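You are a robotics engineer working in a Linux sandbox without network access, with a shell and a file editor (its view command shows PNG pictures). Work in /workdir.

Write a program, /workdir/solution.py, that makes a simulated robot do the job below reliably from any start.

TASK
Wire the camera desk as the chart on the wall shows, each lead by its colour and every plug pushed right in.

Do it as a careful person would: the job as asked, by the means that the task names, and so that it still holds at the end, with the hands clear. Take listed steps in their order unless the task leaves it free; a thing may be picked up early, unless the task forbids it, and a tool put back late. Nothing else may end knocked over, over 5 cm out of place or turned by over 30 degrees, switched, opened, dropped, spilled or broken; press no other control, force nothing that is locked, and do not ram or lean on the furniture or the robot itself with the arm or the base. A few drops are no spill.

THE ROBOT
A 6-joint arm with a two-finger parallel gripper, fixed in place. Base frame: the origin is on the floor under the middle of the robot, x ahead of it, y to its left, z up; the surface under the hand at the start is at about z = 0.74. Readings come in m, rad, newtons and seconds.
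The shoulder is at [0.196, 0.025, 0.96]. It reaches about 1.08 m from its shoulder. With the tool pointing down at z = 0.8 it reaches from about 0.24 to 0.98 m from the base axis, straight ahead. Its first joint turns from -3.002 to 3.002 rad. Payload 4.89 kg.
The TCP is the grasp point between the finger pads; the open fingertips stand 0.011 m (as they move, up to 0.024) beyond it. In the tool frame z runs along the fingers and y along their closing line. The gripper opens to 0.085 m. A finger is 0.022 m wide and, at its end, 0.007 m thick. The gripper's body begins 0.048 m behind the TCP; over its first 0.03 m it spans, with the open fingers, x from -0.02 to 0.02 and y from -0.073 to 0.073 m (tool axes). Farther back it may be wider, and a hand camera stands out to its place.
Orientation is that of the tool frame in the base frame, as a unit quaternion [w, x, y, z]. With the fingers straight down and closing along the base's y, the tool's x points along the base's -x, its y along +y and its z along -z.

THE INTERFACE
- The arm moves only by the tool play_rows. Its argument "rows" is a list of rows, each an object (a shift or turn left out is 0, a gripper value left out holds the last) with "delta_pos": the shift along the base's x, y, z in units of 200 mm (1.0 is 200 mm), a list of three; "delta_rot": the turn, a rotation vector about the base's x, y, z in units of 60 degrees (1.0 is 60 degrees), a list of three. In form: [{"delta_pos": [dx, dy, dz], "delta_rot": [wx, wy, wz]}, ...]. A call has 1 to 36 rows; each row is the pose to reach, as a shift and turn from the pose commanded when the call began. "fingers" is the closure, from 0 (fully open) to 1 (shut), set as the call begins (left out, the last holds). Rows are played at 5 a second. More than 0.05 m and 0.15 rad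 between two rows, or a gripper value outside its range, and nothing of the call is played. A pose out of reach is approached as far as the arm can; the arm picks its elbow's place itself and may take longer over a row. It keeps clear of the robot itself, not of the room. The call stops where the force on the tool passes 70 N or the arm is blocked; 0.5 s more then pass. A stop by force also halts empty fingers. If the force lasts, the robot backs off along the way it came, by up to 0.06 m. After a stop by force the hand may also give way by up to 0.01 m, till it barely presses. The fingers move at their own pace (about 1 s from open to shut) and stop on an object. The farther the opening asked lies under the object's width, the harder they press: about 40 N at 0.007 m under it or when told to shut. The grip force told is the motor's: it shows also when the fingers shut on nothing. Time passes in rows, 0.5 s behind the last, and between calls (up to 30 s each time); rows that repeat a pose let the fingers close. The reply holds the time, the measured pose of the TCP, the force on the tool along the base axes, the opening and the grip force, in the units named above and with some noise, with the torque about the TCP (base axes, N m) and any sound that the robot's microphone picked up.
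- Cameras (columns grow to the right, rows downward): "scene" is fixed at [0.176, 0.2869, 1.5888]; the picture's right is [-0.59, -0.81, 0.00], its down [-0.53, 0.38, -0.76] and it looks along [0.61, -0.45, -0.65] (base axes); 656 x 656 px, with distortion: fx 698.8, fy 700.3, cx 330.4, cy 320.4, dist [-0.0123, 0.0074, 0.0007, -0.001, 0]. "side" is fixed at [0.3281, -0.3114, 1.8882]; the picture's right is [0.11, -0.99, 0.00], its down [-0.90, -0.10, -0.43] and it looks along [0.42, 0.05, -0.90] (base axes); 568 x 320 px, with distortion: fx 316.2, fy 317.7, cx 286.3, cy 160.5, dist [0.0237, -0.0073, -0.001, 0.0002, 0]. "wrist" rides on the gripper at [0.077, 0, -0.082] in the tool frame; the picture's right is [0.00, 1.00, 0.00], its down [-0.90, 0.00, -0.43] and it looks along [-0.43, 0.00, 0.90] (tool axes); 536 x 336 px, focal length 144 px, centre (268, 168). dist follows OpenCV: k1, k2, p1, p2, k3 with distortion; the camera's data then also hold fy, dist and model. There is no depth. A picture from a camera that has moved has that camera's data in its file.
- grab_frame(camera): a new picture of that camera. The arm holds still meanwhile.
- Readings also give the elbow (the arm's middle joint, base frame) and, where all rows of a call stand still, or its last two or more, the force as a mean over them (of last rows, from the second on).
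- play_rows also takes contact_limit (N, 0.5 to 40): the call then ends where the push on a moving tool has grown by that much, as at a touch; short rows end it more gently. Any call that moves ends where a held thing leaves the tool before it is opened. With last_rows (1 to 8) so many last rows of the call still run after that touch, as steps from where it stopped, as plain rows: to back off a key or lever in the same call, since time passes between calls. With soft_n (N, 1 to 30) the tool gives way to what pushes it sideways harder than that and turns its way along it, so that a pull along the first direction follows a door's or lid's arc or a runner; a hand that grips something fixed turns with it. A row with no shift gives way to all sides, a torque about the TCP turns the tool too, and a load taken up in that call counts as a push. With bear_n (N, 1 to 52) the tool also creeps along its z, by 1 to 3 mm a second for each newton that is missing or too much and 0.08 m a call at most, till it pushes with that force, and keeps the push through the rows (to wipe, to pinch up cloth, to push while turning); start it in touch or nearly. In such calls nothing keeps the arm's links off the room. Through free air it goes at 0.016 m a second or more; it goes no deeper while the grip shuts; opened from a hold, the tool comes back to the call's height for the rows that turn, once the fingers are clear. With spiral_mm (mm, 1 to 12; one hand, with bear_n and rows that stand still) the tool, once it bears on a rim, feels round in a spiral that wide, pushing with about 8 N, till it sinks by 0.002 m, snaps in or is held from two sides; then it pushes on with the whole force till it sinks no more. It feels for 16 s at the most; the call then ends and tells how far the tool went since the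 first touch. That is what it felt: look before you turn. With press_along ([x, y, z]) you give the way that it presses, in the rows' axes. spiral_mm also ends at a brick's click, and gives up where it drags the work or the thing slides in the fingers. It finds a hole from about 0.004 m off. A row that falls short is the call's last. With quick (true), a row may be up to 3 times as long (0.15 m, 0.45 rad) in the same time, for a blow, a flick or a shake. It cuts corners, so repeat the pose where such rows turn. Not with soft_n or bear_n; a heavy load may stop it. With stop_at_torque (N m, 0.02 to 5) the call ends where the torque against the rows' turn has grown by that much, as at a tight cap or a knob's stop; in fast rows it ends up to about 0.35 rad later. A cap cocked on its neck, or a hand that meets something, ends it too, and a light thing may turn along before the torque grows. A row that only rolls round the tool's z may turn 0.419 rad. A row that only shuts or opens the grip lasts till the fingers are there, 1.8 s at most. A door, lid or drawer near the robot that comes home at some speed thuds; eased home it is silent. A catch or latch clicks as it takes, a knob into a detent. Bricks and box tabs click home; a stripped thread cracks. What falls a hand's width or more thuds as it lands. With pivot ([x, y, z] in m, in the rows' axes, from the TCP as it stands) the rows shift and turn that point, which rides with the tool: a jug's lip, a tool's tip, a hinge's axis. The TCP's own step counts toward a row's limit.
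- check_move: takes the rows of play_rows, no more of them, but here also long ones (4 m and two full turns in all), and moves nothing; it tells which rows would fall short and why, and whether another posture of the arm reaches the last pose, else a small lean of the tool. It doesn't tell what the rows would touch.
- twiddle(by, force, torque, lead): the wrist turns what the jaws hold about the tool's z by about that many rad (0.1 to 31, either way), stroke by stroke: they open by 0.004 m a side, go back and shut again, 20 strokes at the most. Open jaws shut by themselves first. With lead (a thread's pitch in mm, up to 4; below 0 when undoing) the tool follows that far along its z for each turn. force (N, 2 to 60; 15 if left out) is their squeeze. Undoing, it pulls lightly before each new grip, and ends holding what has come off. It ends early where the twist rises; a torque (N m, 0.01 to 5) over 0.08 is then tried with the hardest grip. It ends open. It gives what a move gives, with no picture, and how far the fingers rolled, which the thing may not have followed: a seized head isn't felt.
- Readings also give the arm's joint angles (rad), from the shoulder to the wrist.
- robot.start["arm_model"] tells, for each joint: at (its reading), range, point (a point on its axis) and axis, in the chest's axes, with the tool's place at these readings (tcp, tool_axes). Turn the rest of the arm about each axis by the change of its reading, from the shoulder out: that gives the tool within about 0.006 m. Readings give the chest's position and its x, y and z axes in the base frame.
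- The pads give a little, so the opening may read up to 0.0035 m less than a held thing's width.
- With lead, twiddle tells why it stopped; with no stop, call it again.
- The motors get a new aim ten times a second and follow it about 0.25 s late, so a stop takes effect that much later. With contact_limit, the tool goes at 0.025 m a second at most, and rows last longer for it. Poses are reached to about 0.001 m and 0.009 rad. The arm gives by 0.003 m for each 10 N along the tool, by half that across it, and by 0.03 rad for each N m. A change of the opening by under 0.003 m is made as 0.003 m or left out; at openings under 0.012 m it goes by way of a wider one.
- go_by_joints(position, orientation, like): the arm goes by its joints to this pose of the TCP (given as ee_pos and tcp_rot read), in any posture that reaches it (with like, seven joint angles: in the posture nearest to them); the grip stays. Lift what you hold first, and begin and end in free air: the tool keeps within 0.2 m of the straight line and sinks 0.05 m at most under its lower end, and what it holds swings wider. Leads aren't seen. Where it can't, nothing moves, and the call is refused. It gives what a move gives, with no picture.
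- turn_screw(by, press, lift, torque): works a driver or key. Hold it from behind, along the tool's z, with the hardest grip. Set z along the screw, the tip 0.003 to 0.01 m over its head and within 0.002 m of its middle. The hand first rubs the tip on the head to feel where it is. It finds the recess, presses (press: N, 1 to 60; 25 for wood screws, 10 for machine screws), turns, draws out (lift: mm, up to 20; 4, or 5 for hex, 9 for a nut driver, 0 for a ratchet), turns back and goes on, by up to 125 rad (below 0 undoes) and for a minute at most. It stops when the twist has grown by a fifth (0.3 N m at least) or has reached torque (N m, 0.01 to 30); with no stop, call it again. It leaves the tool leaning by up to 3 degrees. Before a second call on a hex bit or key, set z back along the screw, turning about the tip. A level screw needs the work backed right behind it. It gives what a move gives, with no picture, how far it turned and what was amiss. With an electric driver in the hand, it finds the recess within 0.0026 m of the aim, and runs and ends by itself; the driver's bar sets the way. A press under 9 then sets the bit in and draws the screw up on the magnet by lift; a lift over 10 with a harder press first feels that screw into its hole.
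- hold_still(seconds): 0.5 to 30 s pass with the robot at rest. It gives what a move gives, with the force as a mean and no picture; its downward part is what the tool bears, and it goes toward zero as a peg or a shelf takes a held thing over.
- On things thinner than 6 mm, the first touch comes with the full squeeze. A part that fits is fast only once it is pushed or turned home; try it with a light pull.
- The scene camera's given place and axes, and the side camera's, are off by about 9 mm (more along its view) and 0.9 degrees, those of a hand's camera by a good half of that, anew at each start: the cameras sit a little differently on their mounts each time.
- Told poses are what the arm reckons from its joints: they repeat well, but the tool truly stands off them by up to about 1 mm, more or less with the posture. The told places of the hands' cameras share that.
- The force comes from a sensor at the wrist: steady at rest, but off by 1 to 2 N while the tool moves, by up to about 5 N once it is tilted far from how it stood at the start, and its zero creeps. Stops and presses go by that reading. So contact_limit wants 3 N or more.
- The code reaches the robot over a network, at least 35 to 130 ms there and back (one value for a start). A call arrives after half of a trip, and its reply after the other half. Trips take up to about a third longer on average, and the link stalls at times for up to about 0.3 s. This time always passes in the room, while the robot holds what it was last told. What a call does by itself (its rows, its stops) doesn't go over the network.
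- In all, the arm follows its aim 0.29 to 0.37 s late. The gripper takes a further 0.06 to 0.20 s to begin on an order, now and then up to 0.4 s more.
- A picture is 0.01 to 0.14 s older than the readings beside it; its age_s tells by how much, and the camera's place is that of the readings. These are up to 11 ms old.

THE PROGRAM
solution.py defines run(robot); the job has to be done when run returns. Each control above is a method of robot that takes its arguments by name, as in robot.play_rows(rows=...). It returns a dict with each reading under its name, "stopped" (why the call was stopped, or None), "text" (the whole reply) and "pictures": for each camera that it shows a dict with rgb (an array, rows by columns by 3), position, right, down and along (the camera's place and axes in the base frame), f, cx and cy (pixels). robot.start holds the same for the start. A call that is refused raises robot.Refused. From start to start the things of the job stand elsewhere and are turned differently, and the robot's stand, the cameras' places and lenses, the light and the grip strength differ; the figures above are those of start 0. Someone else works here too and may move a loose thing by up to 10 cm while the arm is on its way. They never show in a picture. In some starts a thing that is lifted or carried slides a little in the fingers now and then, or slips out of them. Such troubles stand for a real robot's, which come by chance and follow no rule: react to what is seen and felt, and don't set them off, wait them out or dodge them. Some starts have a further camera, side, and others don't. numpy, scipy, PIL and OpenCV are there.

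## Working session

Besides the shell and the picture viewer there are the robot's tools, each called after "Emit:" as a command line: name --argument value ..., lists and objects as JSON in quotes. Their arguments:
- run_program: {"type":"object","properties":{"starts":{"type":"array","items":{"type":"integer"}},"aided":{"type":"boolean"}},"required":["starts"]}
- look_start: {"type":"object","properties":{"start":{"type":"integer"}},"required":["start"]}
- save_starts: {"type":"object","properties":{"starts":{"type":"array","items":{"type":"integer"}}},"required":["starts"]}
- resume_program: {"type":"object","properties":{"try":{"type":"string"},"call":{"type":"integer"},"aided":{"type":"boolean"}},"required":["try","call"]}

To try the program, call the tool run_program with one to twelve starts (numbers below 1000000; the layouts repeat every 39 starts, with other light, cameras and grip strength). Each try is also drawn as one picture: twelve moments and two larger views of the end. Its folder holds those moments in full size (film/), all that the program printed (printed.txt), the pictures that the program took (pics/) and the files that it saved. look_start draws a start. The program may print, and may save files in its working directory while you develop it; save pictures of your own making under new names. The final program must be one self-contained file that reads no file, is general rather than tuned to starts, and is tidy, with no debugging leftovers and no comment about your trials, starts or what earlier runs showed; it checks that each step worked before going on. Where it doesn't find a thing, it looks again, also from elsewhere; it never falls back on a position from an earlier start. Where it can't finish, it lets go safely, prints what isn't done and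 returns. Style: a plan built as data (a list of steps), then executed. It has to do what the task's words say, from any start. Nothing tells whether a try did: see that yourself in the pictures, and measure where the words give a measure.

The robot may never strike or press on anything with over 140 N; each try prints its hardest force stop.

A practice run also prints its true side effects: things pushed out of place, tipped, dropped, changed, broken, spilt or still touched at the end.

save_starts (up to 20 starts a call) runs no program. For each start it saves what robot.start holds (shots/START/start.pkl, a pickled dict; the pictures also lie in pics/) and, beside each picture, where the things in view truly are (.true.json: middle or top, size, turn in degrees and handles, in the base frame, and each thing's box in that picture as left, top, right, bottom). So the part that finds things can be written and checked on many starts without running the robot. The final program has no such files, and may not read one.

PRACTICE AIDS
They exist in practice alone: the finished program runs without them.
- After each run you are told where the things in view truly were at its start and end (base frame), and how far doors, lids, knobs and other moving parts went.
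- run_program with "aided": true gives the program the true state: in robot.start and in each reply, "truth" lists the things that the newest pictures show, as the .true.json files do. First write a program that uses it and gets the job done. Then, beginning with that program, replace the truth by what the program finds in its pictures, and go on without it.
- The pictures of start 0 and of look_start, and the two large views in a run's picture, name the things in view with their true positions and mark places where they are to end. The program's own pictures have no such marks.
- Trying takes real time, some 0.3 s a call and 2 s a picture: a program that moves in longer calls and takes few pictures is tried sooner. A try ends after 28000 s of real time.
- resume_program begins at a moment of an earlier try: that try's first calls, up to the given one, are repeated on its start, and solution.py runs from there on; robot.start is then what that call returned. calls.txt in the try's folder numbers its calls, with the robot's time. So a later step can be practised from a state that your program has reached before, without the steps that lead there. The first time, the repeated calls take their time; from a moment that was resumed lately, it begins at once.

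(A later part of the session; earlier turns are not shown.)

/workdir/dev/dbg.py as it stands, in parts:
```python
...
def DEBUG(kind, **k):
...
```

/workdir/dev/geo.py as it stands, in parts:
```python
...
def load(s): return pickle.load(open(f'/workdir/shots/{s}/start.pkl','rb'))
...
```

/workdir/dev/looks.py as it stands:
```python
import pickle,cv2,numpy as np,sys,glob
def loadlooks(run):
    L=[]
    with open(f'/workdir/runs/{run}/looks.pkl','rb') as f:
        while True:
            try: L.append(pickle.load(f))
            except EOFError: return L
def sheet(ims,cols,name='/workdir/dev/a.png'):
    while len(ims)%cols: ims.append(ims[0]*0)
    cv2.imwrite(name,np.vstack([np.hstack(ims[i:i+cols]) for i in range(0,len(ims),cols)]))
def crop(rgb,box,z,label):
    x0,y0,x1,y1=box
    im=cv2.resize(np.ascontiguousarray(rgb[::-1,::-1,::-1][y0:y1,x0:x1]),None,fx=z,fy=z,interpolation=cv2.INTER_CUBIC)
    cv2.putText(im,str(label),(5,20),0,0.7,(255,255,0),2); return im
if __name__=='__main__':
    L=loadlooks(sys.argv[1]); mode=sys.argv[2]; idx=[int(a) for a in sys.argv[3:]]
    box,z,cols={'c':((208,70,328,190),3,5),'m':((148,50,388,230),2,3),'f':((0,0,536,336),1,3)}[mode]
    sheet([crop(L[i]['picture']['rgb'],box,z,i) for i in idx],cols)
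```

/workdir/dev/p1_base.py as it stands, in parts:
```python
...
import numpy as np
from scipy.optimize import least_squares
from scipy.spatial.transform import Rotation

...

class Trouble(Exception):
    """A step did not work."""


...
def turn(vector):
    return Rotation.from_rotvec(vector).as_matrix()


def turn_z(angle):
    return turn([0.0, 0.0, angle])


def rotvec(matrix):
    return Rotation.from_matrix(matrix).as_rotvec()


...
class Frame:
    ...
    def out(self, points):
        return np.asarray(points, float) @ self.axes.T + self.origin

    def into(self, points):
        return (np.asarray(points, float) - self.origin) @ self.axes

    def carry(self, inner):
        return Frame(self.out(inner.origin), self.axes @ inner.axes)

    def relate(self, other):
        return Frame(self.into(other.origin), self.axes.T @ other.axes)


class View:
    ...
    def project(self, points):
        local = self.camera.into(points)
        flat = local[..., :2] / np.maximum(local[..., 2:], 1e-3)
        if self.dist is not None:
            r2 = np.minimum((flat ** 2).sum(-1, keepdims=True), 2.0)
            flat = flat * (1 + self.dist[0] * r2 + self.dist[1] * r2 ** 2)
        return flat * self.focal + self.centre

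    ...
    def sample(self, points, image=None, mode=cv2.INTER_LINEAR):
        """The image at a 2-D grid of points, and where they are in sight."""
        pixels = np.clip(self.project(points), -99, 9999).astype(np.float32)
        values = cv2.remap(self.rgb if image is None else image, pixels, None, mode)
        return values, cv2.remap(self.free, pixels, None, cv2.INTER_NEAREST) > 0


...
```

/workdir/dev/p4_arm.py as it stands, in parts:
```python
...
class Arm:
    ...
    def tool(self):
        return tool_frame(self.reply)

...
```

View /workdir/dev/a.png

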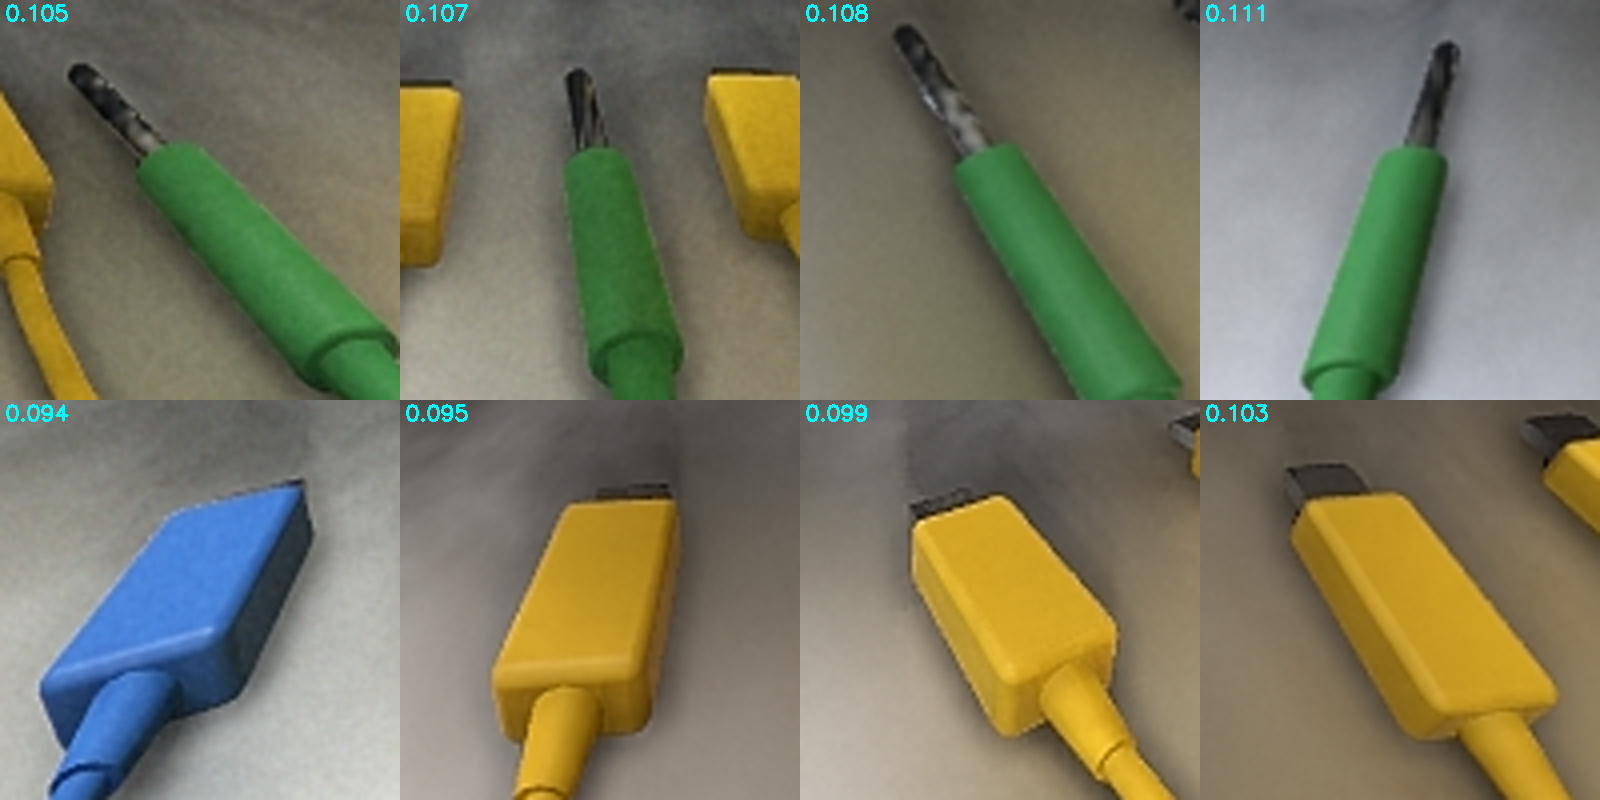

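```bash
cd /workdir/dev; cat > p3_leads.py <<'E'


# ---------------------------------------------------------------- seeing the leads

def colour_shares(rgb):
    """How much of each lead's colour the pixels hold: 1 for the colour itself, 0 for any grey."""
    tints = -np.diff(np.array(list(COLOURS.values()), np.float32), axis=1)
    tint = -np.diff(rgb.astype(np.float32), axis=-1)
    shares = np.zeros((len(tints),) + rgb.shape[:-1], np.float32)
    for k in range(len(tints)):
        pair = tint @ np.linalg.inv(tints[[k - 1, k]])
        between = (pair >= 0).all(-1)
        shares[k - 1] += pair[..., 0] * between
        shares[k] += pair[..., 1] * between
    return dict(zip(COLOURS, shares))


class HandView(View):
    """A picture of the hand camera, with the hand masked out and the leads' colours picked out."""

    def __init__(self, picture, mount, tool, gap):
        super().__init__(picture, mount)
        for part in hand_parts(gap):
            outline = cv2.convexHull(self.project(tool.out(part)).astype(np.float32))
            cv2.fillConvexPoly(self.free, np.round(outline).astype(np.int32), 0)
        rgb = cv2.GaussianBlur(self.rgb.astype(np.float32), (0, 0), 0.5)
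        bright = rgb.max(-1)
        self.shares = colour_shares(rgb)
        self.purity = {name: share * (max(COLOURS[name]) + 15) / (bright + 15) for name, share in self.shares.items()}
        # The desk mirrors a yellowish wall; that tint is taken off.
        yellow = self.purity["yellow"]
        others = np.max([image for name, image in self.purity.items() if name != "yellow"], 0)
        plain = cv2.erode(((others < 0.25) & (yellow < 0.65) & (bright > 60)).astype(np.float32), np.ones((3, 3)))
        tint = cv2.GaussianBlur(yellow * plain, (0, 0), 6) / (cv2.GaussianBlur(plain, (0, 0), 6) + 1e-3)
        self.purity["yellow"] = np.maximum(yellow - tint, 0) / (1 - tint)
        stack = np.array(list(self.purity.values()))
        self.labels = np.where(stack.max(0) > 0.3, stack.argmax(0) + 1, 0).astype(np.uint8)


def label_of(colour):
    return list(COLOURS).index(colour) + 1


def body_points(kind):
    """Points whose convex hull is the plug's coloured body, in the plug's frame."""
    if kind.round:
        angles = np.linspace(0, 2 * np.pi, 24, endpoint=False)
        rings = [(0, -0.001), (-0.001, 0), (0.001 - BODY, 0), (-BODY, -0.001)]
        return np.array([[x, (kind.width / 2 + less) * np.cos(a), (kind.width / 2 + less) * np.sin(a)]
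                         for x, less in rings for a in angles])
    bulges = np.array([way for way in np.ndindex(3, 3, 3) if any(way)], float)
    bulges *= ROUNDING / np.linalg.norm(bulges, axis=1, keepdims=True)
    corner = np.array([BODY, kind.width, THICK]) / 2 - ROUNDING + bulges
    return np.concatenate([corner * (2 * np.array(side) - 1) for side in np.ndindex(2, 2, 2)]) - [BODY / 2, 0, 0]


def outline_points(view, plug, kind):
    """Points along the body's outline in a view (in the plug's frame), with its outward normals."""
    body = body_points(kind)
    pixels = view.project(plug.out(body))
    order = cv2.convexHull(pixels.astype(np.float32), returnPoints=False).ravel()
    order = np.r_[order, order[0]]
    sides = np.diff(pixels[order], axis=0)
    marks = np.r_[0, np.cumsum(np.linalg.norm(sides, axis=1))]
    stations = np.linspace(0, marks[-1], int(np.clip(marks[-1] / 1.5, 12, 90)), endpoint=False)
    points = np.stack([np.interp(stations, marks, body[order, k]) for k in range(3)], 1)
    normals = sides[np.searchsorted(marks, stations, "right") - 1] @ [[0, -1], [1, 0]]
    normals /= np.linalg.norm(normals, axis=1, keepdims=True)
    boot = view.project(plug.out([[-BODY - back, y, z] for back in (0, 0.02) for y, z in BOOT_RING]))
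    boot = cv2.convexHull(boot.astype(np.float32))
    clear = np.array([cv2.pointPolygonTest(boot, tuple(pixel), False) < 0 for pixel in view.project(plug.out(points))])
    return points[clear], normals[clear]


def find_edges(view, colour, pixels, normals, reach):
    """How far along each normal the colour ends (NaN if nowhere), and whether that place is in sight."""
    offsets = np.arange(-reach - 2.5, reach + 2.51, 0.25)
    lines = (pixels[:, None] + offsets[:, None] * normals[:, None]).astype(np.float32)
    purity, share = (cv2.remap(image[colour], lines, None, cv2.INTER_LINEAR) for image in (view.purity, view.shares))
    labels, free = (cv2.remap(image, lines, None, cv2.INTER_NEAREST) for image in (view.labels, view.free))
    hidden = (free == 0) | ((labels != 0) & (labels != label_of(colour)))
    ends = (purity[:, 10:-11] >= 0.45) & (purity[:, 11:-10] < 0.45)
    nearest = np.where(ends, abs(offsets[10:-11]), np.inf).argmin(1)
    rows, window = np.arange(len(pixels))[:, None], nearest[:, None] + 10 + np.arange(-7, 10)
    profile = share[rows, window]
    inner, outer = profile[:, :3].mean(1, keepdims=True), profile[:, -3:].mean(1, keepdims=True)
    filled = np.clip((profile - outer) / np.maximum(inner - outer, 1e-3), 0, 1)
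    edges = offsets[window[:, 0]] + 0.25 * (filled.sum(1) - 0.5)
    sound = ends.any(1) & (inner > 1.6 * outer).ravel() & ~hidden[rows, window].any(1)
    middle = len(offsets) // 2
    return np.where(sound, edges, np.nan), ~hidden[:, middle - 7:middle + 10].any(1)


def fit_plug(views, colour, guess, doubt, reaches=(0.008, 0.004, 0.002, 0.0015)):
    """The plug's frame (origin in its body's front face, x forward) and the share of its outline that fits.

    doubt is how far the guess may be off: three shifts and three turns, in its own axes.
    """
    kind, middle = KINDS[colour], np.array([-BODY / 2, 0, 0])

    def placed(x):
        swing = turn(x[3:] * doubt[3:])
        return guess.carry(Frame(x[:3] * doubt[:3] + middle - swing @ middle, swing))

    def errors(x):
        plug = placed(x)
        misses = np.concatenate([((view.project(plug.out(points)) - pixels) * normals).sum(1) / noise
                                 for view, points, normals, pixels, noise in marks])
        return np.r_[np.sign(misses) * np.sqrt(np.log1p(misses ** 2)), x]

    x, doubt = np.zeros(6), np.asarray(doubt, float)
    for reach in reaches:
        plug, marks, in_sight = placed(x), [], 0
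        for view in views:
            depth = view.camera.into(plug.out(middle))[2]
            if not 0.05 < depth < 0.36:
                continue
            scale = view.focal[0] / depth
            points, normals = outline_points(view, plug, kind)
            if not len(points):
                continue
            pixels = view.project(plug.out(points))
            edges, seen = find_edges(view, colour, pixels, normals, np.ceil(reach * scale + 0.5))
            found = np.isfinite(edges)
            in_sight += (seen | found).sum()
            if found.any():
                pixels = pixels[found] + normals[found] * edges[found, None]
                marks.append((view, points[found], normals[found], pixels, max(0.5, reach * scale / 3)))
        if not marks:
            return guess, 0.0
        x = least_squares(errors, x, max_nfev=12).x
    fitting = (abs(errors(x)[:-6]) < 1.15).sum()
    return placed(x), fitting / (in_sight + 5)


class Desk:
    """The leads in space: the small cells in front of the units that every view shows in one colour."""

    CELL = 0.0025

    def __init__(self, views, units, low_y, high_y):
        self.views = views
        self.units = units
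        spans = [np.arange(low, high, self.CELL) for low, high in ((-0.42, -0.001), (low_y, high_y), (0.00125, 0.06))]
        cells = np.stack(np.meshgrid(*spans, indexing="ij"), -1)
        flat = units.out(cells).reshape(len(cells), -1, 3)
        votes = np.zeros((len(COLOURS) + 1,) + flat.shape[:2], np.int8)
        for view in views:
            labels, seen = view.sample(flat, view.labels, cv2.INTER_NEAREST)
            seen &= ((flat - view.camera.origin) ** 2).sum(-1) < 0.42 ** 2
            for label, count in enumerate(votes):
                count += seen & (labels == label)
        most = votes.max(0)
        filled = (votes[0] == 0) & (most >= 3) & (2 * most >= votes.sum(0))
        self.grid = np.where(filled, votes.argmax(0), 0).reshape(cells.shape[:3])
        self.cells = flat.reshape(cells.shape)
        self.points, self.labels = self.cells[self.grid > 0], self.grid[self.grid > 0]

    def lumps(self, colour):
        """Rough frames of the thick places of a lead, the thickest first."""
        own = self.grid == label_of(colour)
        mass = gaussian_filter(own.astype(np.float32), 2.0, mode="constant")[own]
        points = self.cells[own]
        for _ in range(4):
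            if not len(points) or mass.max() < 0.3:
                return
            offsets = points - points[mass.argmax()]
            thick = points[(np.linalg.norm(offsets, axis=1) < 0.028) & (mass > 0.6 * mass.max())]
            middle = thick.mean(0)
            along = np.linalg.eigh((thick - middle)[:, :2].T @ (thick - middle)[:, :2])[1][:, 1]
            axes = turn_z(np.arctan2(along[1], along[0]))
            lump = Frame(middle + axes[:, 0] * BODY / 2, axes)
            yield lump
            rest = (abs(lump.into(points) + [BODY / 2, 0, 0]) > [0.03, 0.015, 0.03]).any(1)
            points, mass = points[rest], mass[rest]

    def plugs(self, colour):
        """The frames of a lead's plugs, as far as they are seen."""
        found = []
        for lump in self.lumps(colour):
            own = lump.into(self.points[self.labels == label_of(colour)]) + [BODY / 2, 0, 0]
            stub = own[(abs(abs(own[:, 0]) - 0.045) < 0.015) & (np.hypot(own[:, 1], own[:, 2]) < 0.018), 0]
            if np.sign(stub).sum() > 0:
                lump = lump.carry(Frame(np.array([-BODY, 0, 0]), turn_z(np.pi)))
            plug, fit = fit_plug(self.views, colour, lump, [0.006, 0.006, 0.006, 0.01 if KINDS[colour].round else 0.3, 0.3, 0.3])
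            DEBUG('plug', colour=colour, at=self.units.into(plug.origin), fit=fit, stub=(int((stub < 0).sum()), int((stub > 0).sum())))
            if fit > 0.55 and all(np.linalg.norm(plug.origin - other.origin) > 0.012 for other in found):
                found.append(plug)
            if len(found) == 2:
                break
        return found
E
python3 - <<'E'
s=open('/workdir/dev/p1_base.py').read()
s=s.replace("from scipy.optimize import least_squares\n","from scipy.ndimage import gaussian_filter\nfrom scipy.optimize import least_squares\n")
s=s.replace('''

class Trouble(Exception):''','''
# The colours of the leads as the cameras see them, in their order round the colour wheel.
COLOURS = {"red": (190, 65, 58), "yellow": (210, 170, 45), "green": (66, 122, 66),
           "blue": (60, 100, 170), "purple": (108, 68, 125)}


@dataclass(frozen=True)
class Kind:
    """A kind of plug: the width of its body and the length of its metal nose."""
    width: float
    nose: float
    round: bool


FLAT, JACK = Kind(0.021, 0.009, False), Kind(0.014, 0.030, True)
KINDS = {"red": FLAT, "yellow": FLAT, "green": JACK, "blue": FLAT, "purple": FLAT}
BODY, THICK, ROUNDING = 0.042, 0.014, 0.002
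BOOT_RING = [(0.006 * np.cos(a), 0.006 * np.sin(a)) for a in np.arange(8) * np.pi / 4]


class Trouble(Exception):''')
open('/workdir/dev/p1_base.py','w').write(s)
E
python3 - <<'E'
import sys; sys.path.insert(0,'/workdir/dev')
from looks import *
L=loadlooks('005_start0')
idx=[13,14,15,16,17,18,59,60,61,62,63]
print([(i,L[i]['gap']) for i in idx])
L2=loadlooks('006_start0'); print(len(L2),[round(l['gap'],3) for l in L2[13:]])
E
```

```text
[(13, 0.04), (14, 0.0352), (15, 0.0352), (16, 0.0208), (17, 0.0208), (18, 0.0208), (59, 0.0276), (60, 0.0276), (61, 0.014), (62, 0.014), (63, 0.014)]
79 [0.04, 0.035, 0.021, 0.021, 0.021, 0.021, 0.021, 0.021, 0.021, 0.021, 0.021, 0.021, 0.021, 0.021, 0.021, 0.021, 0.021, 0.021, 0.021, 0.021, 0.021, 0.029, 0.04, 0.028, 0.014, 0.014, 0.014, 0.014, 0.014, 0.014, 0.014, 0.014, 0.014, 0.014, 0.014, 0.014, 0.014, 0.014, 0.014, 0.014, 0.014, 0.014, 0.014, 0.022, 0.04, 0.035, 0.021, 0.021, 0.021, 0.021, 0.021, 0.021, 0.021, 0.021, 0.021, 0.021, 0.021, 0.021, 0.021, 0.021, 0.021, 0.021, 0.021, 0.021, 0.021, 0.029]
```

```bash
cd /workdir/dev; cat >> p1_base.py <<'E'


# ---------------------------------------------------------------- the hand

def tip_length(gap):
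    """How far the fingertips stand beyond the TCP at an opening."""
    return min(np.sqrt(0.0572 ** 2 - (gap / 2 - 0.0049) ** 2) - 0.032, 0.0237)


def hand_parts(gap):
    """The corners of convex pieces that make up the hand, in the tool's frame."""
    tip, inner = tip_length(gap), gap / 2
    pad = [(0.011, inner, tip), (0.011, inner + 0.007, tip), (0.011, inner, tip - 0.038), (0.011, inner + 0.012, tip - 0.038)]
    knuckle = [(0.0135, inner + 0.006, tip - 0.022), (0.0135, inner + 0.016, tip - 0.030), (0.0135, inner + 0.036, tip - 0.052),
               (0.0195, inner + 0.002, tip - 0.044), (0.0195, 0.008, -0.075), (0.0195, 0.073, -0.060)]
    palm = [(0.030, 0.040, -0.085), (0.022, 0.030, -0.050), (0.030, -0.040, -0.085), (0.022, -0.030, -0.050)]
    pieces = [np.array(piece) * [1, side, 1] for piece in (pad, knuckle) for side in (1, -1)] + [np.array(palm)]
    return [np.r_[piece, piece * [-1, 1, 1]] for piece in pieces]
E
cat > lib.py <<'E'
import sys,time,pickle
exec(open('/workdir/dev/p1_base.py').read()); exec(open('/workdir/dev/p3_leads.py').read())
from looks import *
np.set_printoptions(suppress=True,linewidth=200,precision=4)
VERB=[0]
def DEBUG(kind,**k):
    if VERB[0]: print(kind,k)
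def hv(l,mount=None): return HandView(l['picture'],l['mount'] if mount is None else mount,Frame(*l['tool']),l['gap'])
def tplug(t):
    h=np.radians(t['yaw']+90); R=turn_z(h); nose=t['size'][2]-0.042
    return Frame(np.array(t['centre'])+R[:,0]*(0.042-nose)/2,R)
E
cat > t7.py <<'E'
exec(open('lib.py').read())
L=loadlooks('005_start0'); ims=[]
for i in (3,14,18,63):
    l=L[i]; v=hv(l,L[20]['mount']); z=2
    im=cv2.resize(((v.rgb[...,::-1]/255.)**0.5*255).astype(np.uint8),None,fx=z,fy=z,interpolation=cv2.INTER_CUBIC)
    for part in hand_parts(l['gap']):
        o=cv2.convexHull(((v.project(Frame(*l['tool']).out(part))+0.5)*z-0.5).astype(np.float32))
        cv2.polylines(im,[o.round().astype(np.int32)],True,(0,0,255),1)
    ims.append(im[::-1,::-1][:360,136:936])
sheet(ims,2)
E
python3 t7.py
```

```text
(no output)
```

View /workdir/dev/a.png

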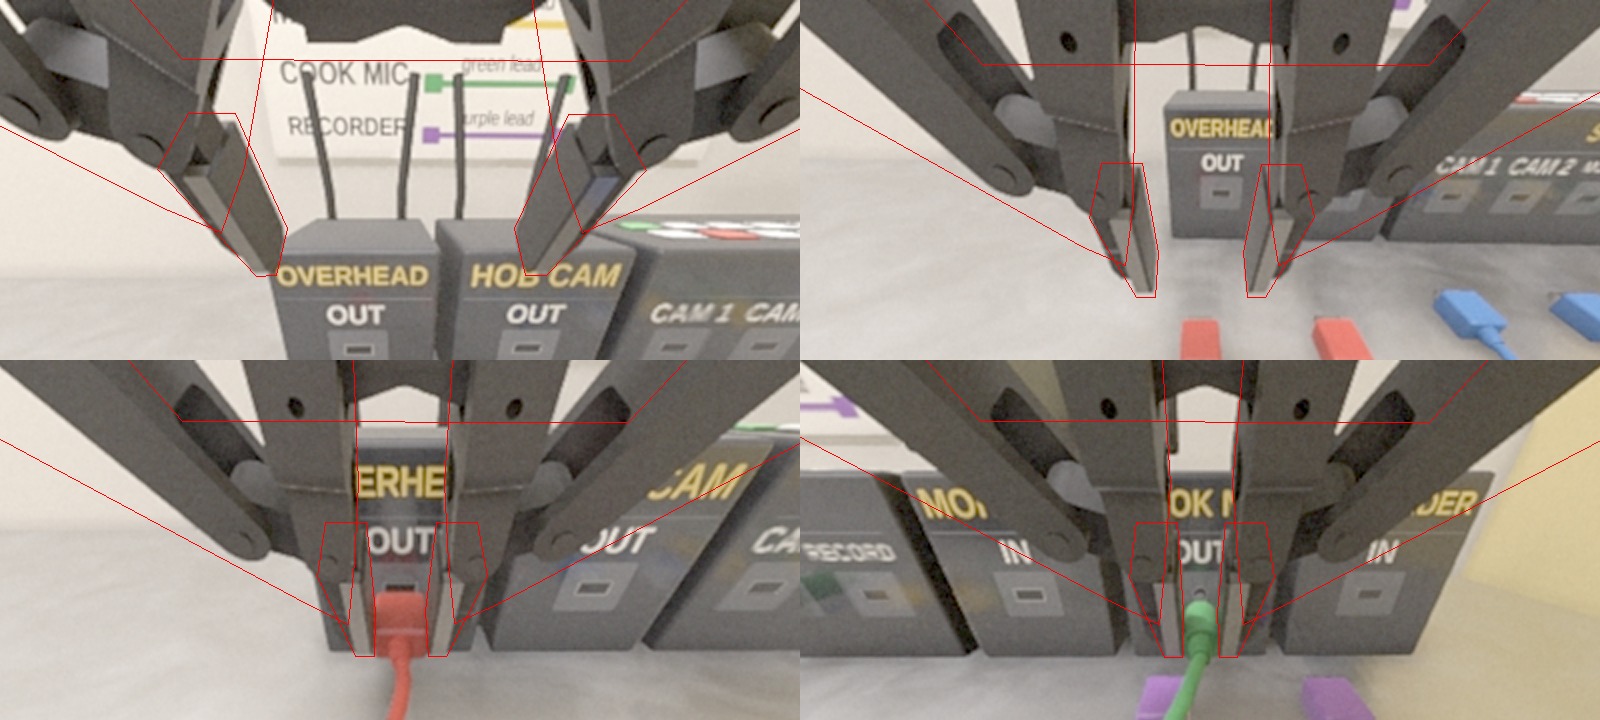

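```bash
cd /workdir/dev; python3 - <<'E'
s=open('p1_base.py').read()
a=s.index("    pad = [(0.011, inner, tip)"); b=s.index("    palm = [")
s=s[:a]+'''    pad = [(0.011, inner, tip), (0.011, inner + 0.007, tip), (0.007, inner + 0.013, tip - 0.018),
           (0.011, inner, tip - 0.038), (0.011, inner + 0.014, tip - 0.038)]
    knuckle = [(0.0135, inner + 0.014, tip - 0.036), (0.0135, inner + 0.034, tip - 0.050),
               (0.0195, inner + 0.002, tip - 0.044), (0.0195, 0.008, -0.075), (0.0195, 0.068, -0.072)]
'''+s[b:]
open('p1_base.py','w').write(s)
E
cat > t8.py <<'E'
exec(open('lib.py').read())
VERB[0]=0
for s in (2,7,8,11,22,26,27,30):
    run=f'007_start{s}'; L=loadlooks(run); o,a,ports,mount=pickle.load(open(f'../runs/{run}/rack.pkl','rb')); U=Frame(o,a)
    t0=time.time(); views=[hv(l,mount) for l in L[13:]]; t1=time.time()
    D=Desk(views,U,-0.56,0.46); t2=time.time()
    T={}
    for l in L[:1]+L[13:]:
        for t in l['truth']:
            if 'plug' in t['name']: T[(t['name'],round(t['centre'][1],2))]=t
    fits=[]
    def DEBUG(kind,**k): fits.append(round(k['fit'],2))
    out=[]
    for c in COLOURS:
        for p in D.plugs(c):
            t=min((t for t in T.values() if t['name']==c+' plug'),key=lambda t:np.linalg.norm(tplug(t).origin-p.origin))
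            r=tplug(t).relate(p); e=np.degrees(rotvec(r.axes))
            out.append(f"{c[0]} {(r.origin*1000).round(1)} {e.round(0)} t{t['tilt']}")
    print(s,len(out),f'{t1-t0:.1f} {t2-t1:.1f} {time.time()-t2:.1f}',fits); print('   '+'\n   '.join(' | '.join(out[i:i+5]) for i in (0,5)))
E
python3 t8.py
```

```text
2 9 0.4 1.2 1.0 [np.float64(0.68), np.float64(0.69), np.float64(0.73), np.float64(0.69), np.float64(0.76), np.float64(0.77), np.float64(0.55), np.float64(0.62), np.float64(0.58), np.float64(0.53)]
   r [-0.2  0.7  1.6] [-5. -0. -0.] t90 | r [-0.2  0.6  1.5] [-5. -0. -0.] t90 | y [-0.1  0.6  1.8] [-0.  1. -0.] t90 | y [-0.   0.4  1.8] [-6.  0. -0.] t90 | g [0.5 0.2 1.5] [ 0. -0.  0.] t90
   g [0.9 1.3 1.7] [ 0. -1.  1.] t90 | b [-0.3  0.   0.5] [-9.  5. -1.] t86 | b [0.1 0.9 1.1] [-6.  1. -0.] t90 | p [-1.6  1.6  1.6] [11. -1.  3.] t90
7 9 0.4 1.2 1.0 [np.float64(0.63), np.float64(0.6), np.float64(0.63), np.float64(0.64), np.float64(0.76), np.float64(0.76), np.float64(0.62), np.float64(0.55), np.float64(0.57), np.float64(0.54)]
   r [-0.4  0.4  1.7] [-7.  1. -0.] t90 | r [0.3 0.5 2.4] [2. 1. 1.] t90 | y [0.4 0.3 2.2] [-5.  1. -0.] t90 | y [ 0.7 -0.1  2.2] [-5.  1. -0.] t90 | g [ 0.9 -0.   1.7] [ 0.  1. -2.] t90
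   g [0.2 0.4 1.6] [-0.  2. -3.] t90 | b [-1.  -0.4  2.5] [-13.   0.  -2.] t90 | b [-1.5  0.5  3.3] [-27.   3.  -3.] t90 | p [-0.2  0.5  0.9] [10.  1. -1.] t90
8 8 0.3 1.0 1.0 [np.float64(0.64), np.float64(0.7), np.float64(0.7), np.float64(0.66), np.float64(0.69), np.float64(0.68), np.float64(0.51), np.float64(0.58), np.float64(0.54), np.float64(0.57)]
   r [1.3 0.4 2.7] [-9. -1. -1.] t90 | r [0.7 0.2 2.5] [-6. -0. -1.] t90 | y [-0.3 -0.6  2.8] [-10.   0.  -2.] t90 | y [-0.  -0.2  2.2] [-10.   1.  -0.] t90 | g [-0.2  0.2  1.1] [-0.  2. -3.] t90
   g [ 0.1 -0.5  1.4] [ 0.  3. -3.] t90 | b [-1.2 -0.3  1.7] [-12.   2.  -2.] t90 | p [-1.3 -0.5  0.2] [4. 0. 1.] t90
11 10 0.3 1.0 1.0 [np.float64(0.73), np.float64(0.74), np.float64(0.7), np.float64(0.69), np.float64(0.81), np.float64(0.8), np.float64(0.71), np.float64(0.63), np.float64(0.69), np.float64(0.6)]
   r [-0.1  0.   2.4] [-4. -0. -1.] t90 | r [-0.   0.2  2.3] [-2.  0. -0.] t90 | y [0.2 0.5 2.2] [-2. -1.  1.] t90 | y [ 0. -0.  2.] [-2. -0.  0.] t90 | g [1.3 0.5 1.8] [-0.  1.  1.] t89
   g [1.2 0.4 1.8] [-0. -1.  0.] t90 | b [0.6 0.3 2.7] [-5. -0. -0.] t90 | b [-0.8  0.6  2.5] [-8.  0. -0.] t90 | p [-0.5  0.3  1.7] [ 8.  0. -0.] t90 | p [-0.7  0.3  1.6] [8. 1. 0.] t90
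22 10 0.3 1.0 0.9 [np.float64(0.68), np.float64(0.73), np.float64(0.7), np.float64(0.68), np.float64(0.78), np.float64(0.74), np.float64(0.65), np.float64(0.63), np.float64(0.66), np.float64(0.65)]
   r [-1.   0.5  1. ] [-2.  2. -1.] t89 | r [-1.2  1.2  1.1] [-4.  0. -0.] t90 | y [-0.1  0.4  0.7] [-3.  2. -0.] t88 | y [-0.9  0.6  1. ] [-2.  0. -0.] t90 | g [-0.2  0.8  0.8] [0. 0. 0.] t90
   g [-0.6  0.5  0.8] [-0. -1.  1.] t90 | b [-1.2  0.9  1.5] [-8. -0. -1.] t90 | b [-0.9  1.4  1.4] [-12.   0.  -2.] t90 | p [-0.9  1.1 -0.1] [10.  0.  2.] t90 | p [-0.8  1.2  0.9] [10. -0.  1.] t90
26 8 0.3 1.0 1.0 [np.float64(0.71), np.float64(0.69), np.float64(0.62), np.float64(0.54), np.float64(0.75), np.float64(0.68), np.float64(0.58), np.float64(0.55), np.float64(0.65), np.float64(0.61)]
   r [-0.   0.8  1.4] [-3.  0.  0.] t90 | r [-0.6  1.   1.1] [-5.  0. -1.] t90 | y [-1.   1.1  0. ] [-6.  3.  0.] t87 | g [-0.1  0.4  0. ] [-0.  1. -0.] t90 | g [-0.1  0.  -0.3] [-0.  3. -3.] t90
   b [-0.8  0.8  1.1] [-10.   0.  -1.] t90 | p [-0.9  1.4 -0.8] [5. 2. 2.] t87 | p [-1.3  2.1  0.4] [10. -0.  2.] t90
27 10 0.3 1.1 1.0 [np.float64(0.66), np.float64(0.64), np.float64(0.65), np.float64(0.63), np.float64(0.8), np.float64(0.79), np.float64(0.7), np.float64(0.69), np.float64(0.68), np.float64(0.69)]
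   r [-0.4  0.1  2.6] [-8.  0.  0.] t90 | r [0.9 0.6 2.4] [-7.  2.  2.] t90 | y [0.4 0.9 2.7] [-7. -0.  0.] t90 | y [0.2 0.2 2.6] [-3.  0. -0.] t90 | g [1.7 0.4 2.4] [0. 0. 1.] t90
   g [1.  0.5 2.3] [-0.  1. -0.] t90 | b [0.8 1.5 1.8] [-3.  4.  0.] t87 | b [0.3 0.9 3.3] [-7. -0. -1.] t90 | p [0.5 0.  2.1] [6. 0. 1.] t90 | p [ 0.5 -0.3  1.7] [ 6.  0. -0.] t90
30 10 0.3 1.1 1.0 [np.float64(0.62), np.float64(0.65), np.float64(0.59), np.float64(0.64), np.float64(0.73), np.float64(0.66), np.float64(0.6), np.float64(0.58), np.float64(0.62), np.float64(0.61)]
   r [ 0.2 -0.6  2.3] [-11.  -1.  -1.] t90 | r [ 0.6 -0.4  2.1] [-10.  -0.  -1.] t90 | y [ 0.4 -0.6  1.6] [-11.   1.  -1.] t88 | y [ 0.5 -0.9  2.4] [-6.  0. -1.] t90 | g [ 1.  -0.2  2.6] [-0.  1. -1.] t90
   g [ 1.1 -0.6  2.2] [ 0.  2. -2.] t90 | b [-0.4 -1.2  2. ] [-13.   3.  -2.] t90 | b [-0.6 -1.5  2.5] [-18.   5.  -3.] t90 | p [1.3 0.5 3.7] [ 7.  0. -1.] t90 | p [ 0.1 -4.2 -0.4] [ 10.  11. -15.] t90
```

```bash
cd /workdir/dev; cat >> lib.py <<'E'
def show_fit(v,colour,plug,z=10,half=20,reach=2,gamma=1.0,label=''):
    kind=KINDS[colour]; c=v.project(plug.out([-0.021,0,0])).round().astype(int)
    M=np.array([[z,0,-(c[0]-half)*z+(z-1)/2],[0,z,-(c[1]-half)*z+(z-1)/2]],float)
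    im=cv2.warpAffine(((v.rgb[...,::-1]/255.)**gamma*255).astype(np.uint8),M,(2*half*z,2*half*z),flags=cv2.INTER_CUBIC)
    pts,n=outline_points(v,plug,kind); px=v.project(plug.out(pts)); e,seen=find_edges(v,colour,px,n,reach)
    f=lambda p:tuple((M@np.r_[p,1]).round().astype(int).tolist())
    for p,nn,ee in zip(px,n,e):
        cv2.circle(im,f(p),2,(255,255,255),-1)
        if np.isfinite(ee): cv2.circle(im,f(p+nn*ee),2,(255,0,255),-1)
    im=np.ascontiguousarray(im[::-1,::-1]); cv2.putText(im,str(label),(5,20),0,0.6,(255,255,0),2)
    return im
E
cat > t9.py <<'E'
exec(open('lib.py').read())
ims=[]
for s,c in ((2,'blue'),(30,'purple'),(11,'yellow')):
    run=f'007_start{s}'; L=loadlooks(run); o,a,ports,mount=pickle.load(open(f'../runs/{run}/rack.pkl','rb')); U=Frame(o,a)
    t=[t for t in L[0]['truth'] if t['name']==c+' plug'][0]; p=tplug(t)
    vs=[hv(l,mount) for l in L[13:]]; vs.sort(key=lambda v:np.linalg.norm(v.camera.origin-p.origin))
    ims+=[show_fit(v,c,p) for v in vs[:4]]
sheet(ims,4)
E
python3 t9.py
```

```text
(no output)
```

View /workdir/dev/a.png

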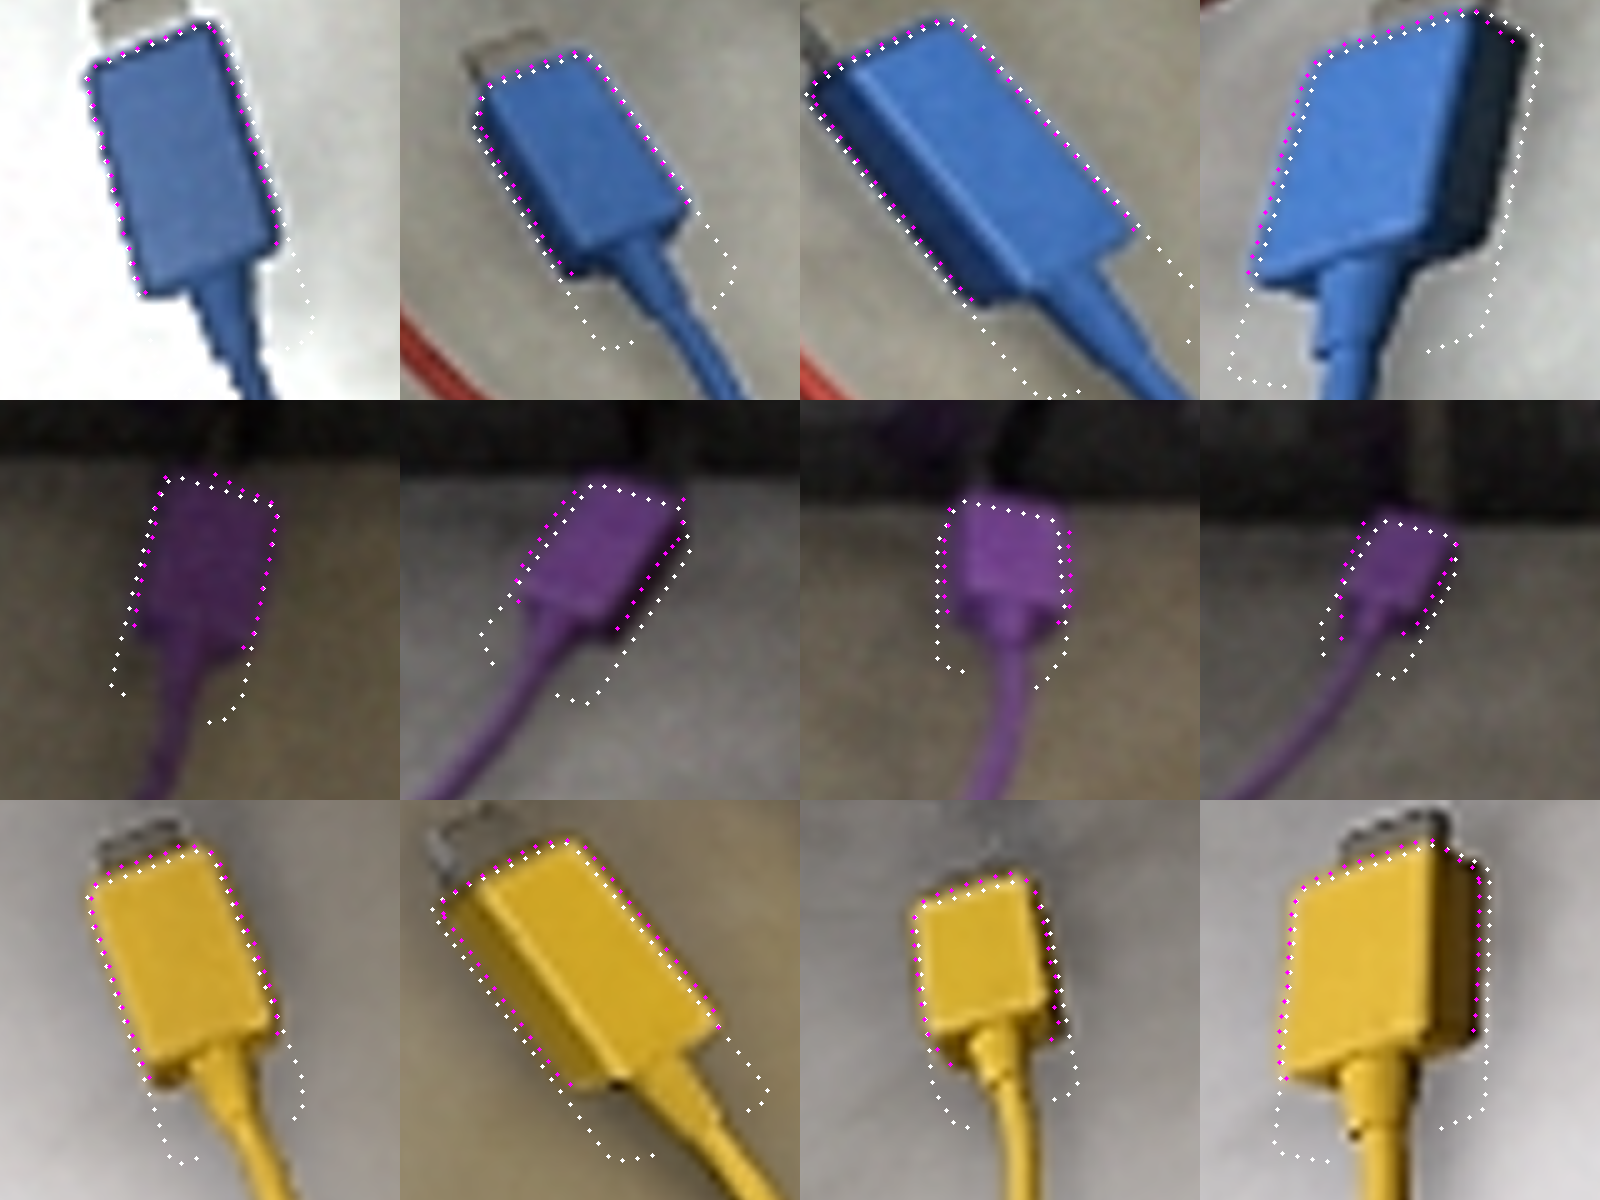

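```bash
cd /workdir/dev; python3 - <<'E'
s=open('p3_leads.py').read()
s=s.replace('''        self.shares = colour_shares(rgb)
        self.purity = {name: share * (max(COLOURS[name]) + 15) / (bright + 15) for name, share in self.shares.items()}
''','''        self.shades = np.dstack([0.4 * rgb.mean(-1), np.diff(rgb, axis=-1)])
        self.purity = {name: share * (max(COLOURS[name]) + 15) / (bright + 15) for name, share in colour_shares(rgb).items()}
''')
s=s.replace("purity, share = (cv2.remap(image[colour], lines, None, cv2.INTER_LINEAR) for image in (view.purity, view.shares))",
 "purity, shades = (cv2.remap(image, lines, None, cv2.INTER_LINEAR) for image in (view.purity[colour], view.shades))")
s=s.replace("    ends = (purity[:, 10:-11] >= 0.45) & (purity[:, 11:-10] < 0.45)","    ends = (purity[:, 10:-11] >= 0.4) & (purity[:, 11:-10] < 0.4)")
s=s.replace('''    profile = share[rows, window]
    inner, outer = profile[:, :3].mean(1, keepdims=True), profile[:, -3:].mean(1, keepdims=True)
    filled = np.clip((profile - outer) / np.maximum(inner - outer, 1e-3), 0, 1)
''','''    profile = shades[rows, window]
    profile = profile - profile[:, -3:].mean(1, keepdims=True)
    contrast = profile[:, :3].mean(1, keepdims=True)
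    filled = np.clip((profile * contrast).sum(-1) / ((contrast ** 2).sum(-1) + 1e-3), 0, 1)
''')
s=s.replace("sound = ends.any(1) & (inner > 1.6 * outer).ravel() & ~hidden[rows, window].any(1)","sound = ends.any(1) & (np.linalg.norm(contrast[:, 0], axis=1) > 12) & ~hidden[rows, window].any(1)")
s=s.replace("BODY","kind.length")
s=s.replace('''        own = self.grid == label_of(colour)
        mass''','''        kind, own = KINDS[colour], self.grid == label_of(colour)
        mass''').replace('''        found = []
        for lump in self.lumps''','''        kind, found = KINDS[colour], []
        for lump in self.lumps''').replace("kind, middle = KINDS[colour], np.array([-kind.length / 2, 0, 0])","kind = KINDS[colour]\n    middle = np.array([-kind.length / 2, 0, 0])").replace("0.01 if KINDS[colour].round","0.01 if kind.round")
open('p3_leads.py','w').write(s)
s=open('p1_base.py').read()
s=s.replace('''    """A kind of plug: the width of its body and the length of its metal nose."""
    width''','''    """A kind of plug: the size of its coloured body and the length of its metal nose."""
    length: float
    width''').replace("Kind(0.021, 0.009, False), Kind(0.014, 0.030, True)","Kind(0.032, 0.021, 0.009, False), Kind(0.032, 0.014, 0.030, True)").replace("BODY, THICK, ROUNDING = 0.042, 0.014, 0.002","THICK, ROUNDING = 0.014, 0.002")
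open('p1_base.py','w').write(s)
E
cat > t10.py <<'E'
exec(open('lib.py').read())
data=[]
for s in (2,11,22,27):
    run=f'007_start{s}'; L=loadlooks(run); o,a,ports,mount=pickle.load(open(f'../runs/{run}/rack.pkl','rb'))
    vs=[hv(l,mount) for l in L[1:]]
    for t in L[0]['truth']:
        if 'plug' in t['name'] and t['tilt']>=89:
            p=tplug(t); data.append((t['name'].split()[0],p,[v for v in vs if np.linalg.norm(v.camera.origin-p.origin)<0.28]))
def ev(sel,**kw):
    import dataclasses
    for c in sel: KINDS[c]=dataclasses.replace(KINDS[c],**kw)
    R=[]
    for c,p,vs in data:
        if c in sel:
            q,f=fit_plug(vs,c,p,[0.006]*3+[0.01 if c=='green' else 0.3,0.3,0.3],(0.004,0.002,0.0015)); r=p.relate(q); R.append(np.r_[f,r.origin*1000,np.degrees(rotvec(r.axes))])
    print(sel[0],kw,THICK,np.mean(R,0).round(2),np.std(R,0).round(2))
flat=['red','blue','yellow','purple']
for l in (0.030,0.032,0.033,0.034): ev(flat,length=l)
for l in (0.030,0.032,0.036,0.040,0.042): ev(['green'],length=l)
E
python3 t10.py
```

```text
red {'length': 0.03} 0.014 [ 0.91 -0.57  0.43  1.73  0.91 -0.71  0.08] [0.03 0.43 0.49 0.78 3.09 1.18 0.54]
red {'length': 0.032} 0.014 [ 0.94 -0.02  0.43  1.43  0.59 -0.05  0.18] [0.04 0.39 0.41 0.63 3.39 1.12 0.55]
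red {'length': 0.033} 0.014 [0.88 0.27 0.46 1.16 0.8  0.83 0.19] [0.04 0.55 0.46 0.67 3.46 1.78 0.86]
red {'length': 0.034} 0.014 [0.83 0.27 0.53 1.1  0.99 1.07 0.36] [0.04 0.84 0.56 0.79 3.31 2.14 0.95]
green {'length': 0.03} 0.014 [ 0.96  0.71  0.16  1.53  0.02 -0.75  0.44] [0.01 0.36 0.33 0.62 0.1  0.55 0.24]
green {'length': 0.032} 0.014 [ 0.97  0.71  0.16  1.52  0.02 -0.72  0.45] [0.01 0.35 0.33 0.62 0.11 0.55 0.25]
green {'length': 0.036} 0.014 [ 0.91  0.86  0.17  1.46 -0.   -0.54  0.45] [0.02 0.42 0.33 0.59 0.1  0.71 0.22]
green {'length': 0.04} 0.014 [ 0.85  0.82  0.17  1.48 -0.   -0.58  0.47] [0.03 0.4  0.33 0.59 0.1  0.65 0.24]
green {'length': 0.042} 0.014 [ 0.82  0.82  0.18  1.48  0.   -0.6   0.47] [0.04 0.4  0.33 0.59 0.1  0.67 0.24]
```

```bash
cd /workdir/dev; sed -i 's/Kind(0.032, 0.021, 0.009, False), Kind(0.032, 0.014, 0.030, True)/Kind(0.0315, 0.021, 0.009, False), Kind(0.0315, 0.014, 0.030, True)/' p1_base.py; cat > t11.py <<'E'
exec(open('lib.py').read())
for s in (2,7,8,11,22,26,27,30):
    run=f'007_start{s}'; L=loadlooks(run); o,a,ports,mount=pickle.load(open(f'../runs/{run}/rack.pkl','rb'))
    vs=[hv(l,mount) for l in L[1:]]; R=[]
    for t in L[0]['truth']:
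        if 'plug' in t['name'] and t['tilt']>=89:
            p=tplug(t); c=t['name'].split()[0]
            q,f=fit_plug([v for v in vs if np.linalg.norm(v.camera.origin-p.origin)<0.28],c,p,[0.006]*3+[0.01 if c=='green' else 0.3,0.3,0.3],(0.004,0.002,0.0015)); r=p.relate(q); R.append(np.r_[f,r.origin*1000,np.degrees(rotvec(r.axes))])
    print(s,np.mean(R,0).round(1),np.std(R,0).round(1),'port z',(np.array([p[2] for p in ports.values()])*1000-780).round(1), (mount*1000).round(1))
L=loadlooks('005_start0')
for t in L[103]['truth']:
    if 'plug' in t['name']: print(t['name'],t['centre'],t['tilt'],t['foot_top_z'],end=' | ')
E
python3 t11.py
```

```text
2 [ 1.   0.   0.6  1.1 -0.1 -0.5  0.3] [0.  0.5 0.3 0.3 4.6 0.5 0.6] port z [0.8 0.7 0.7 0.7 0.7 0.7 0.7 0.7 0.9 0.7] [-2.4  3.2  2.3  0.1  6.5  5. ]
7 [ 0.9  0.2  0.4  1.8 -1.  -0.7  0.2] [0.1 0.4 0.3 0.6 3.3 1.3 0.5] port z [1.  1.1 1.1 1.  1.1 1.1 1.1 1.  1.  1. ] [-1.4  0.2  1.1 -3.5  4.4  4.8]
8 [ 0.9 -0.4 -0.1  1.7 -1.5 -1.  -0.3] [0.  0.4 0.4 0.9 4.1 1.6 1.2] port z [1.1 1.  1.1 1.  1.1 1.1 1.2 1.1 1.1 1.3] [  1.3   0.4  -6.4  10.8 -11.9   0.2]
11 [ 1.  -0.2  0.1  1.9 -0.2 -0.6  0.1] [0.  0.6 0.2 0.4 2.5 0.6 0.5] port z [1.6 1.5 1.5 1.5 1.5 1.6 1.5 1.5 1.5 1.4] [ 1.6 -3.3 -1.  -3.4  2.  -1.7]
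22 [ 1.  -0.3  0.7  0.9  0.5 -0.3  0.1] [0.  0.4 0.4 0.2 1.9 0.7 0.3] port z [0.3 0.2 0.3 0.2 0.2 0.4 0.3 0.3 0.4 0.5] [ 1.8 -0.4  7.3 -1.9  3.1  8.6]
26 [ 0.9 -0.   0.8  0.7 -0.2 -1.1  0.3] [0.  0.5 0.5 0.5 1.8 0.6 0.8] port z [ 0.1 -0.  -0.  -0.1 -0.1  0.  -0.  -0.1  0.1  0.1] [-0.9  2.2  9.8  0.9  4.6 -5.7]
27 [ 0.9  0.4  0.2  2.3  1.6 -0.3  0.4] [0.  0.4 0.3 0.3 1.8 0.9 0.5] port z [2.  2.  2.  1.9 2.  2.1 2.1 2.1 2.2 2.1] [ 2.3 -1.5  0.1  7.5  0.4  1.8]
30 [ 0.9  0.3 -0.4  2.5  1.2 -1.3  0.2] [0.1 0.6 0.5 1.  3.3 1.5 0.5] port z [1.5 1.4 1.5 1.5 1.6 1.6 1.6 1.6 1.8 1.9] [ 5.1  0.9 -5.  -1.7 -1.  -6.5]
red plug [0.823, 0.014, 0.78] 90 [0.773, 0.787] | red plug [0.825, -0.164, 0.779] 93 [0.77, 0.787] | blue plug [0.825, -0.081, 0.78] 89 [0.773, 0.788] | blue plug [0.825, -0.217, 0.781] 87 [0.773, 0.789] | yellow plug [0.825, -0.272, 0.78] 90 [0.773, 0.787] | yellow plug [0.804, -0.458, 0.747] 92 [0.74, 0.755] | green plug [0.836, -0.323, 0.78] 90 [0.773, 0.787] | green plug [0.836, -0.555, 0.78] 91 [0.772, 0.787] | purple plug [0.803, -0.417, 0.749] 85 [0.739, 0.759] | purple plug [0.825, -0.65, 0.781] 88 [0.773, 0.789] | 
```

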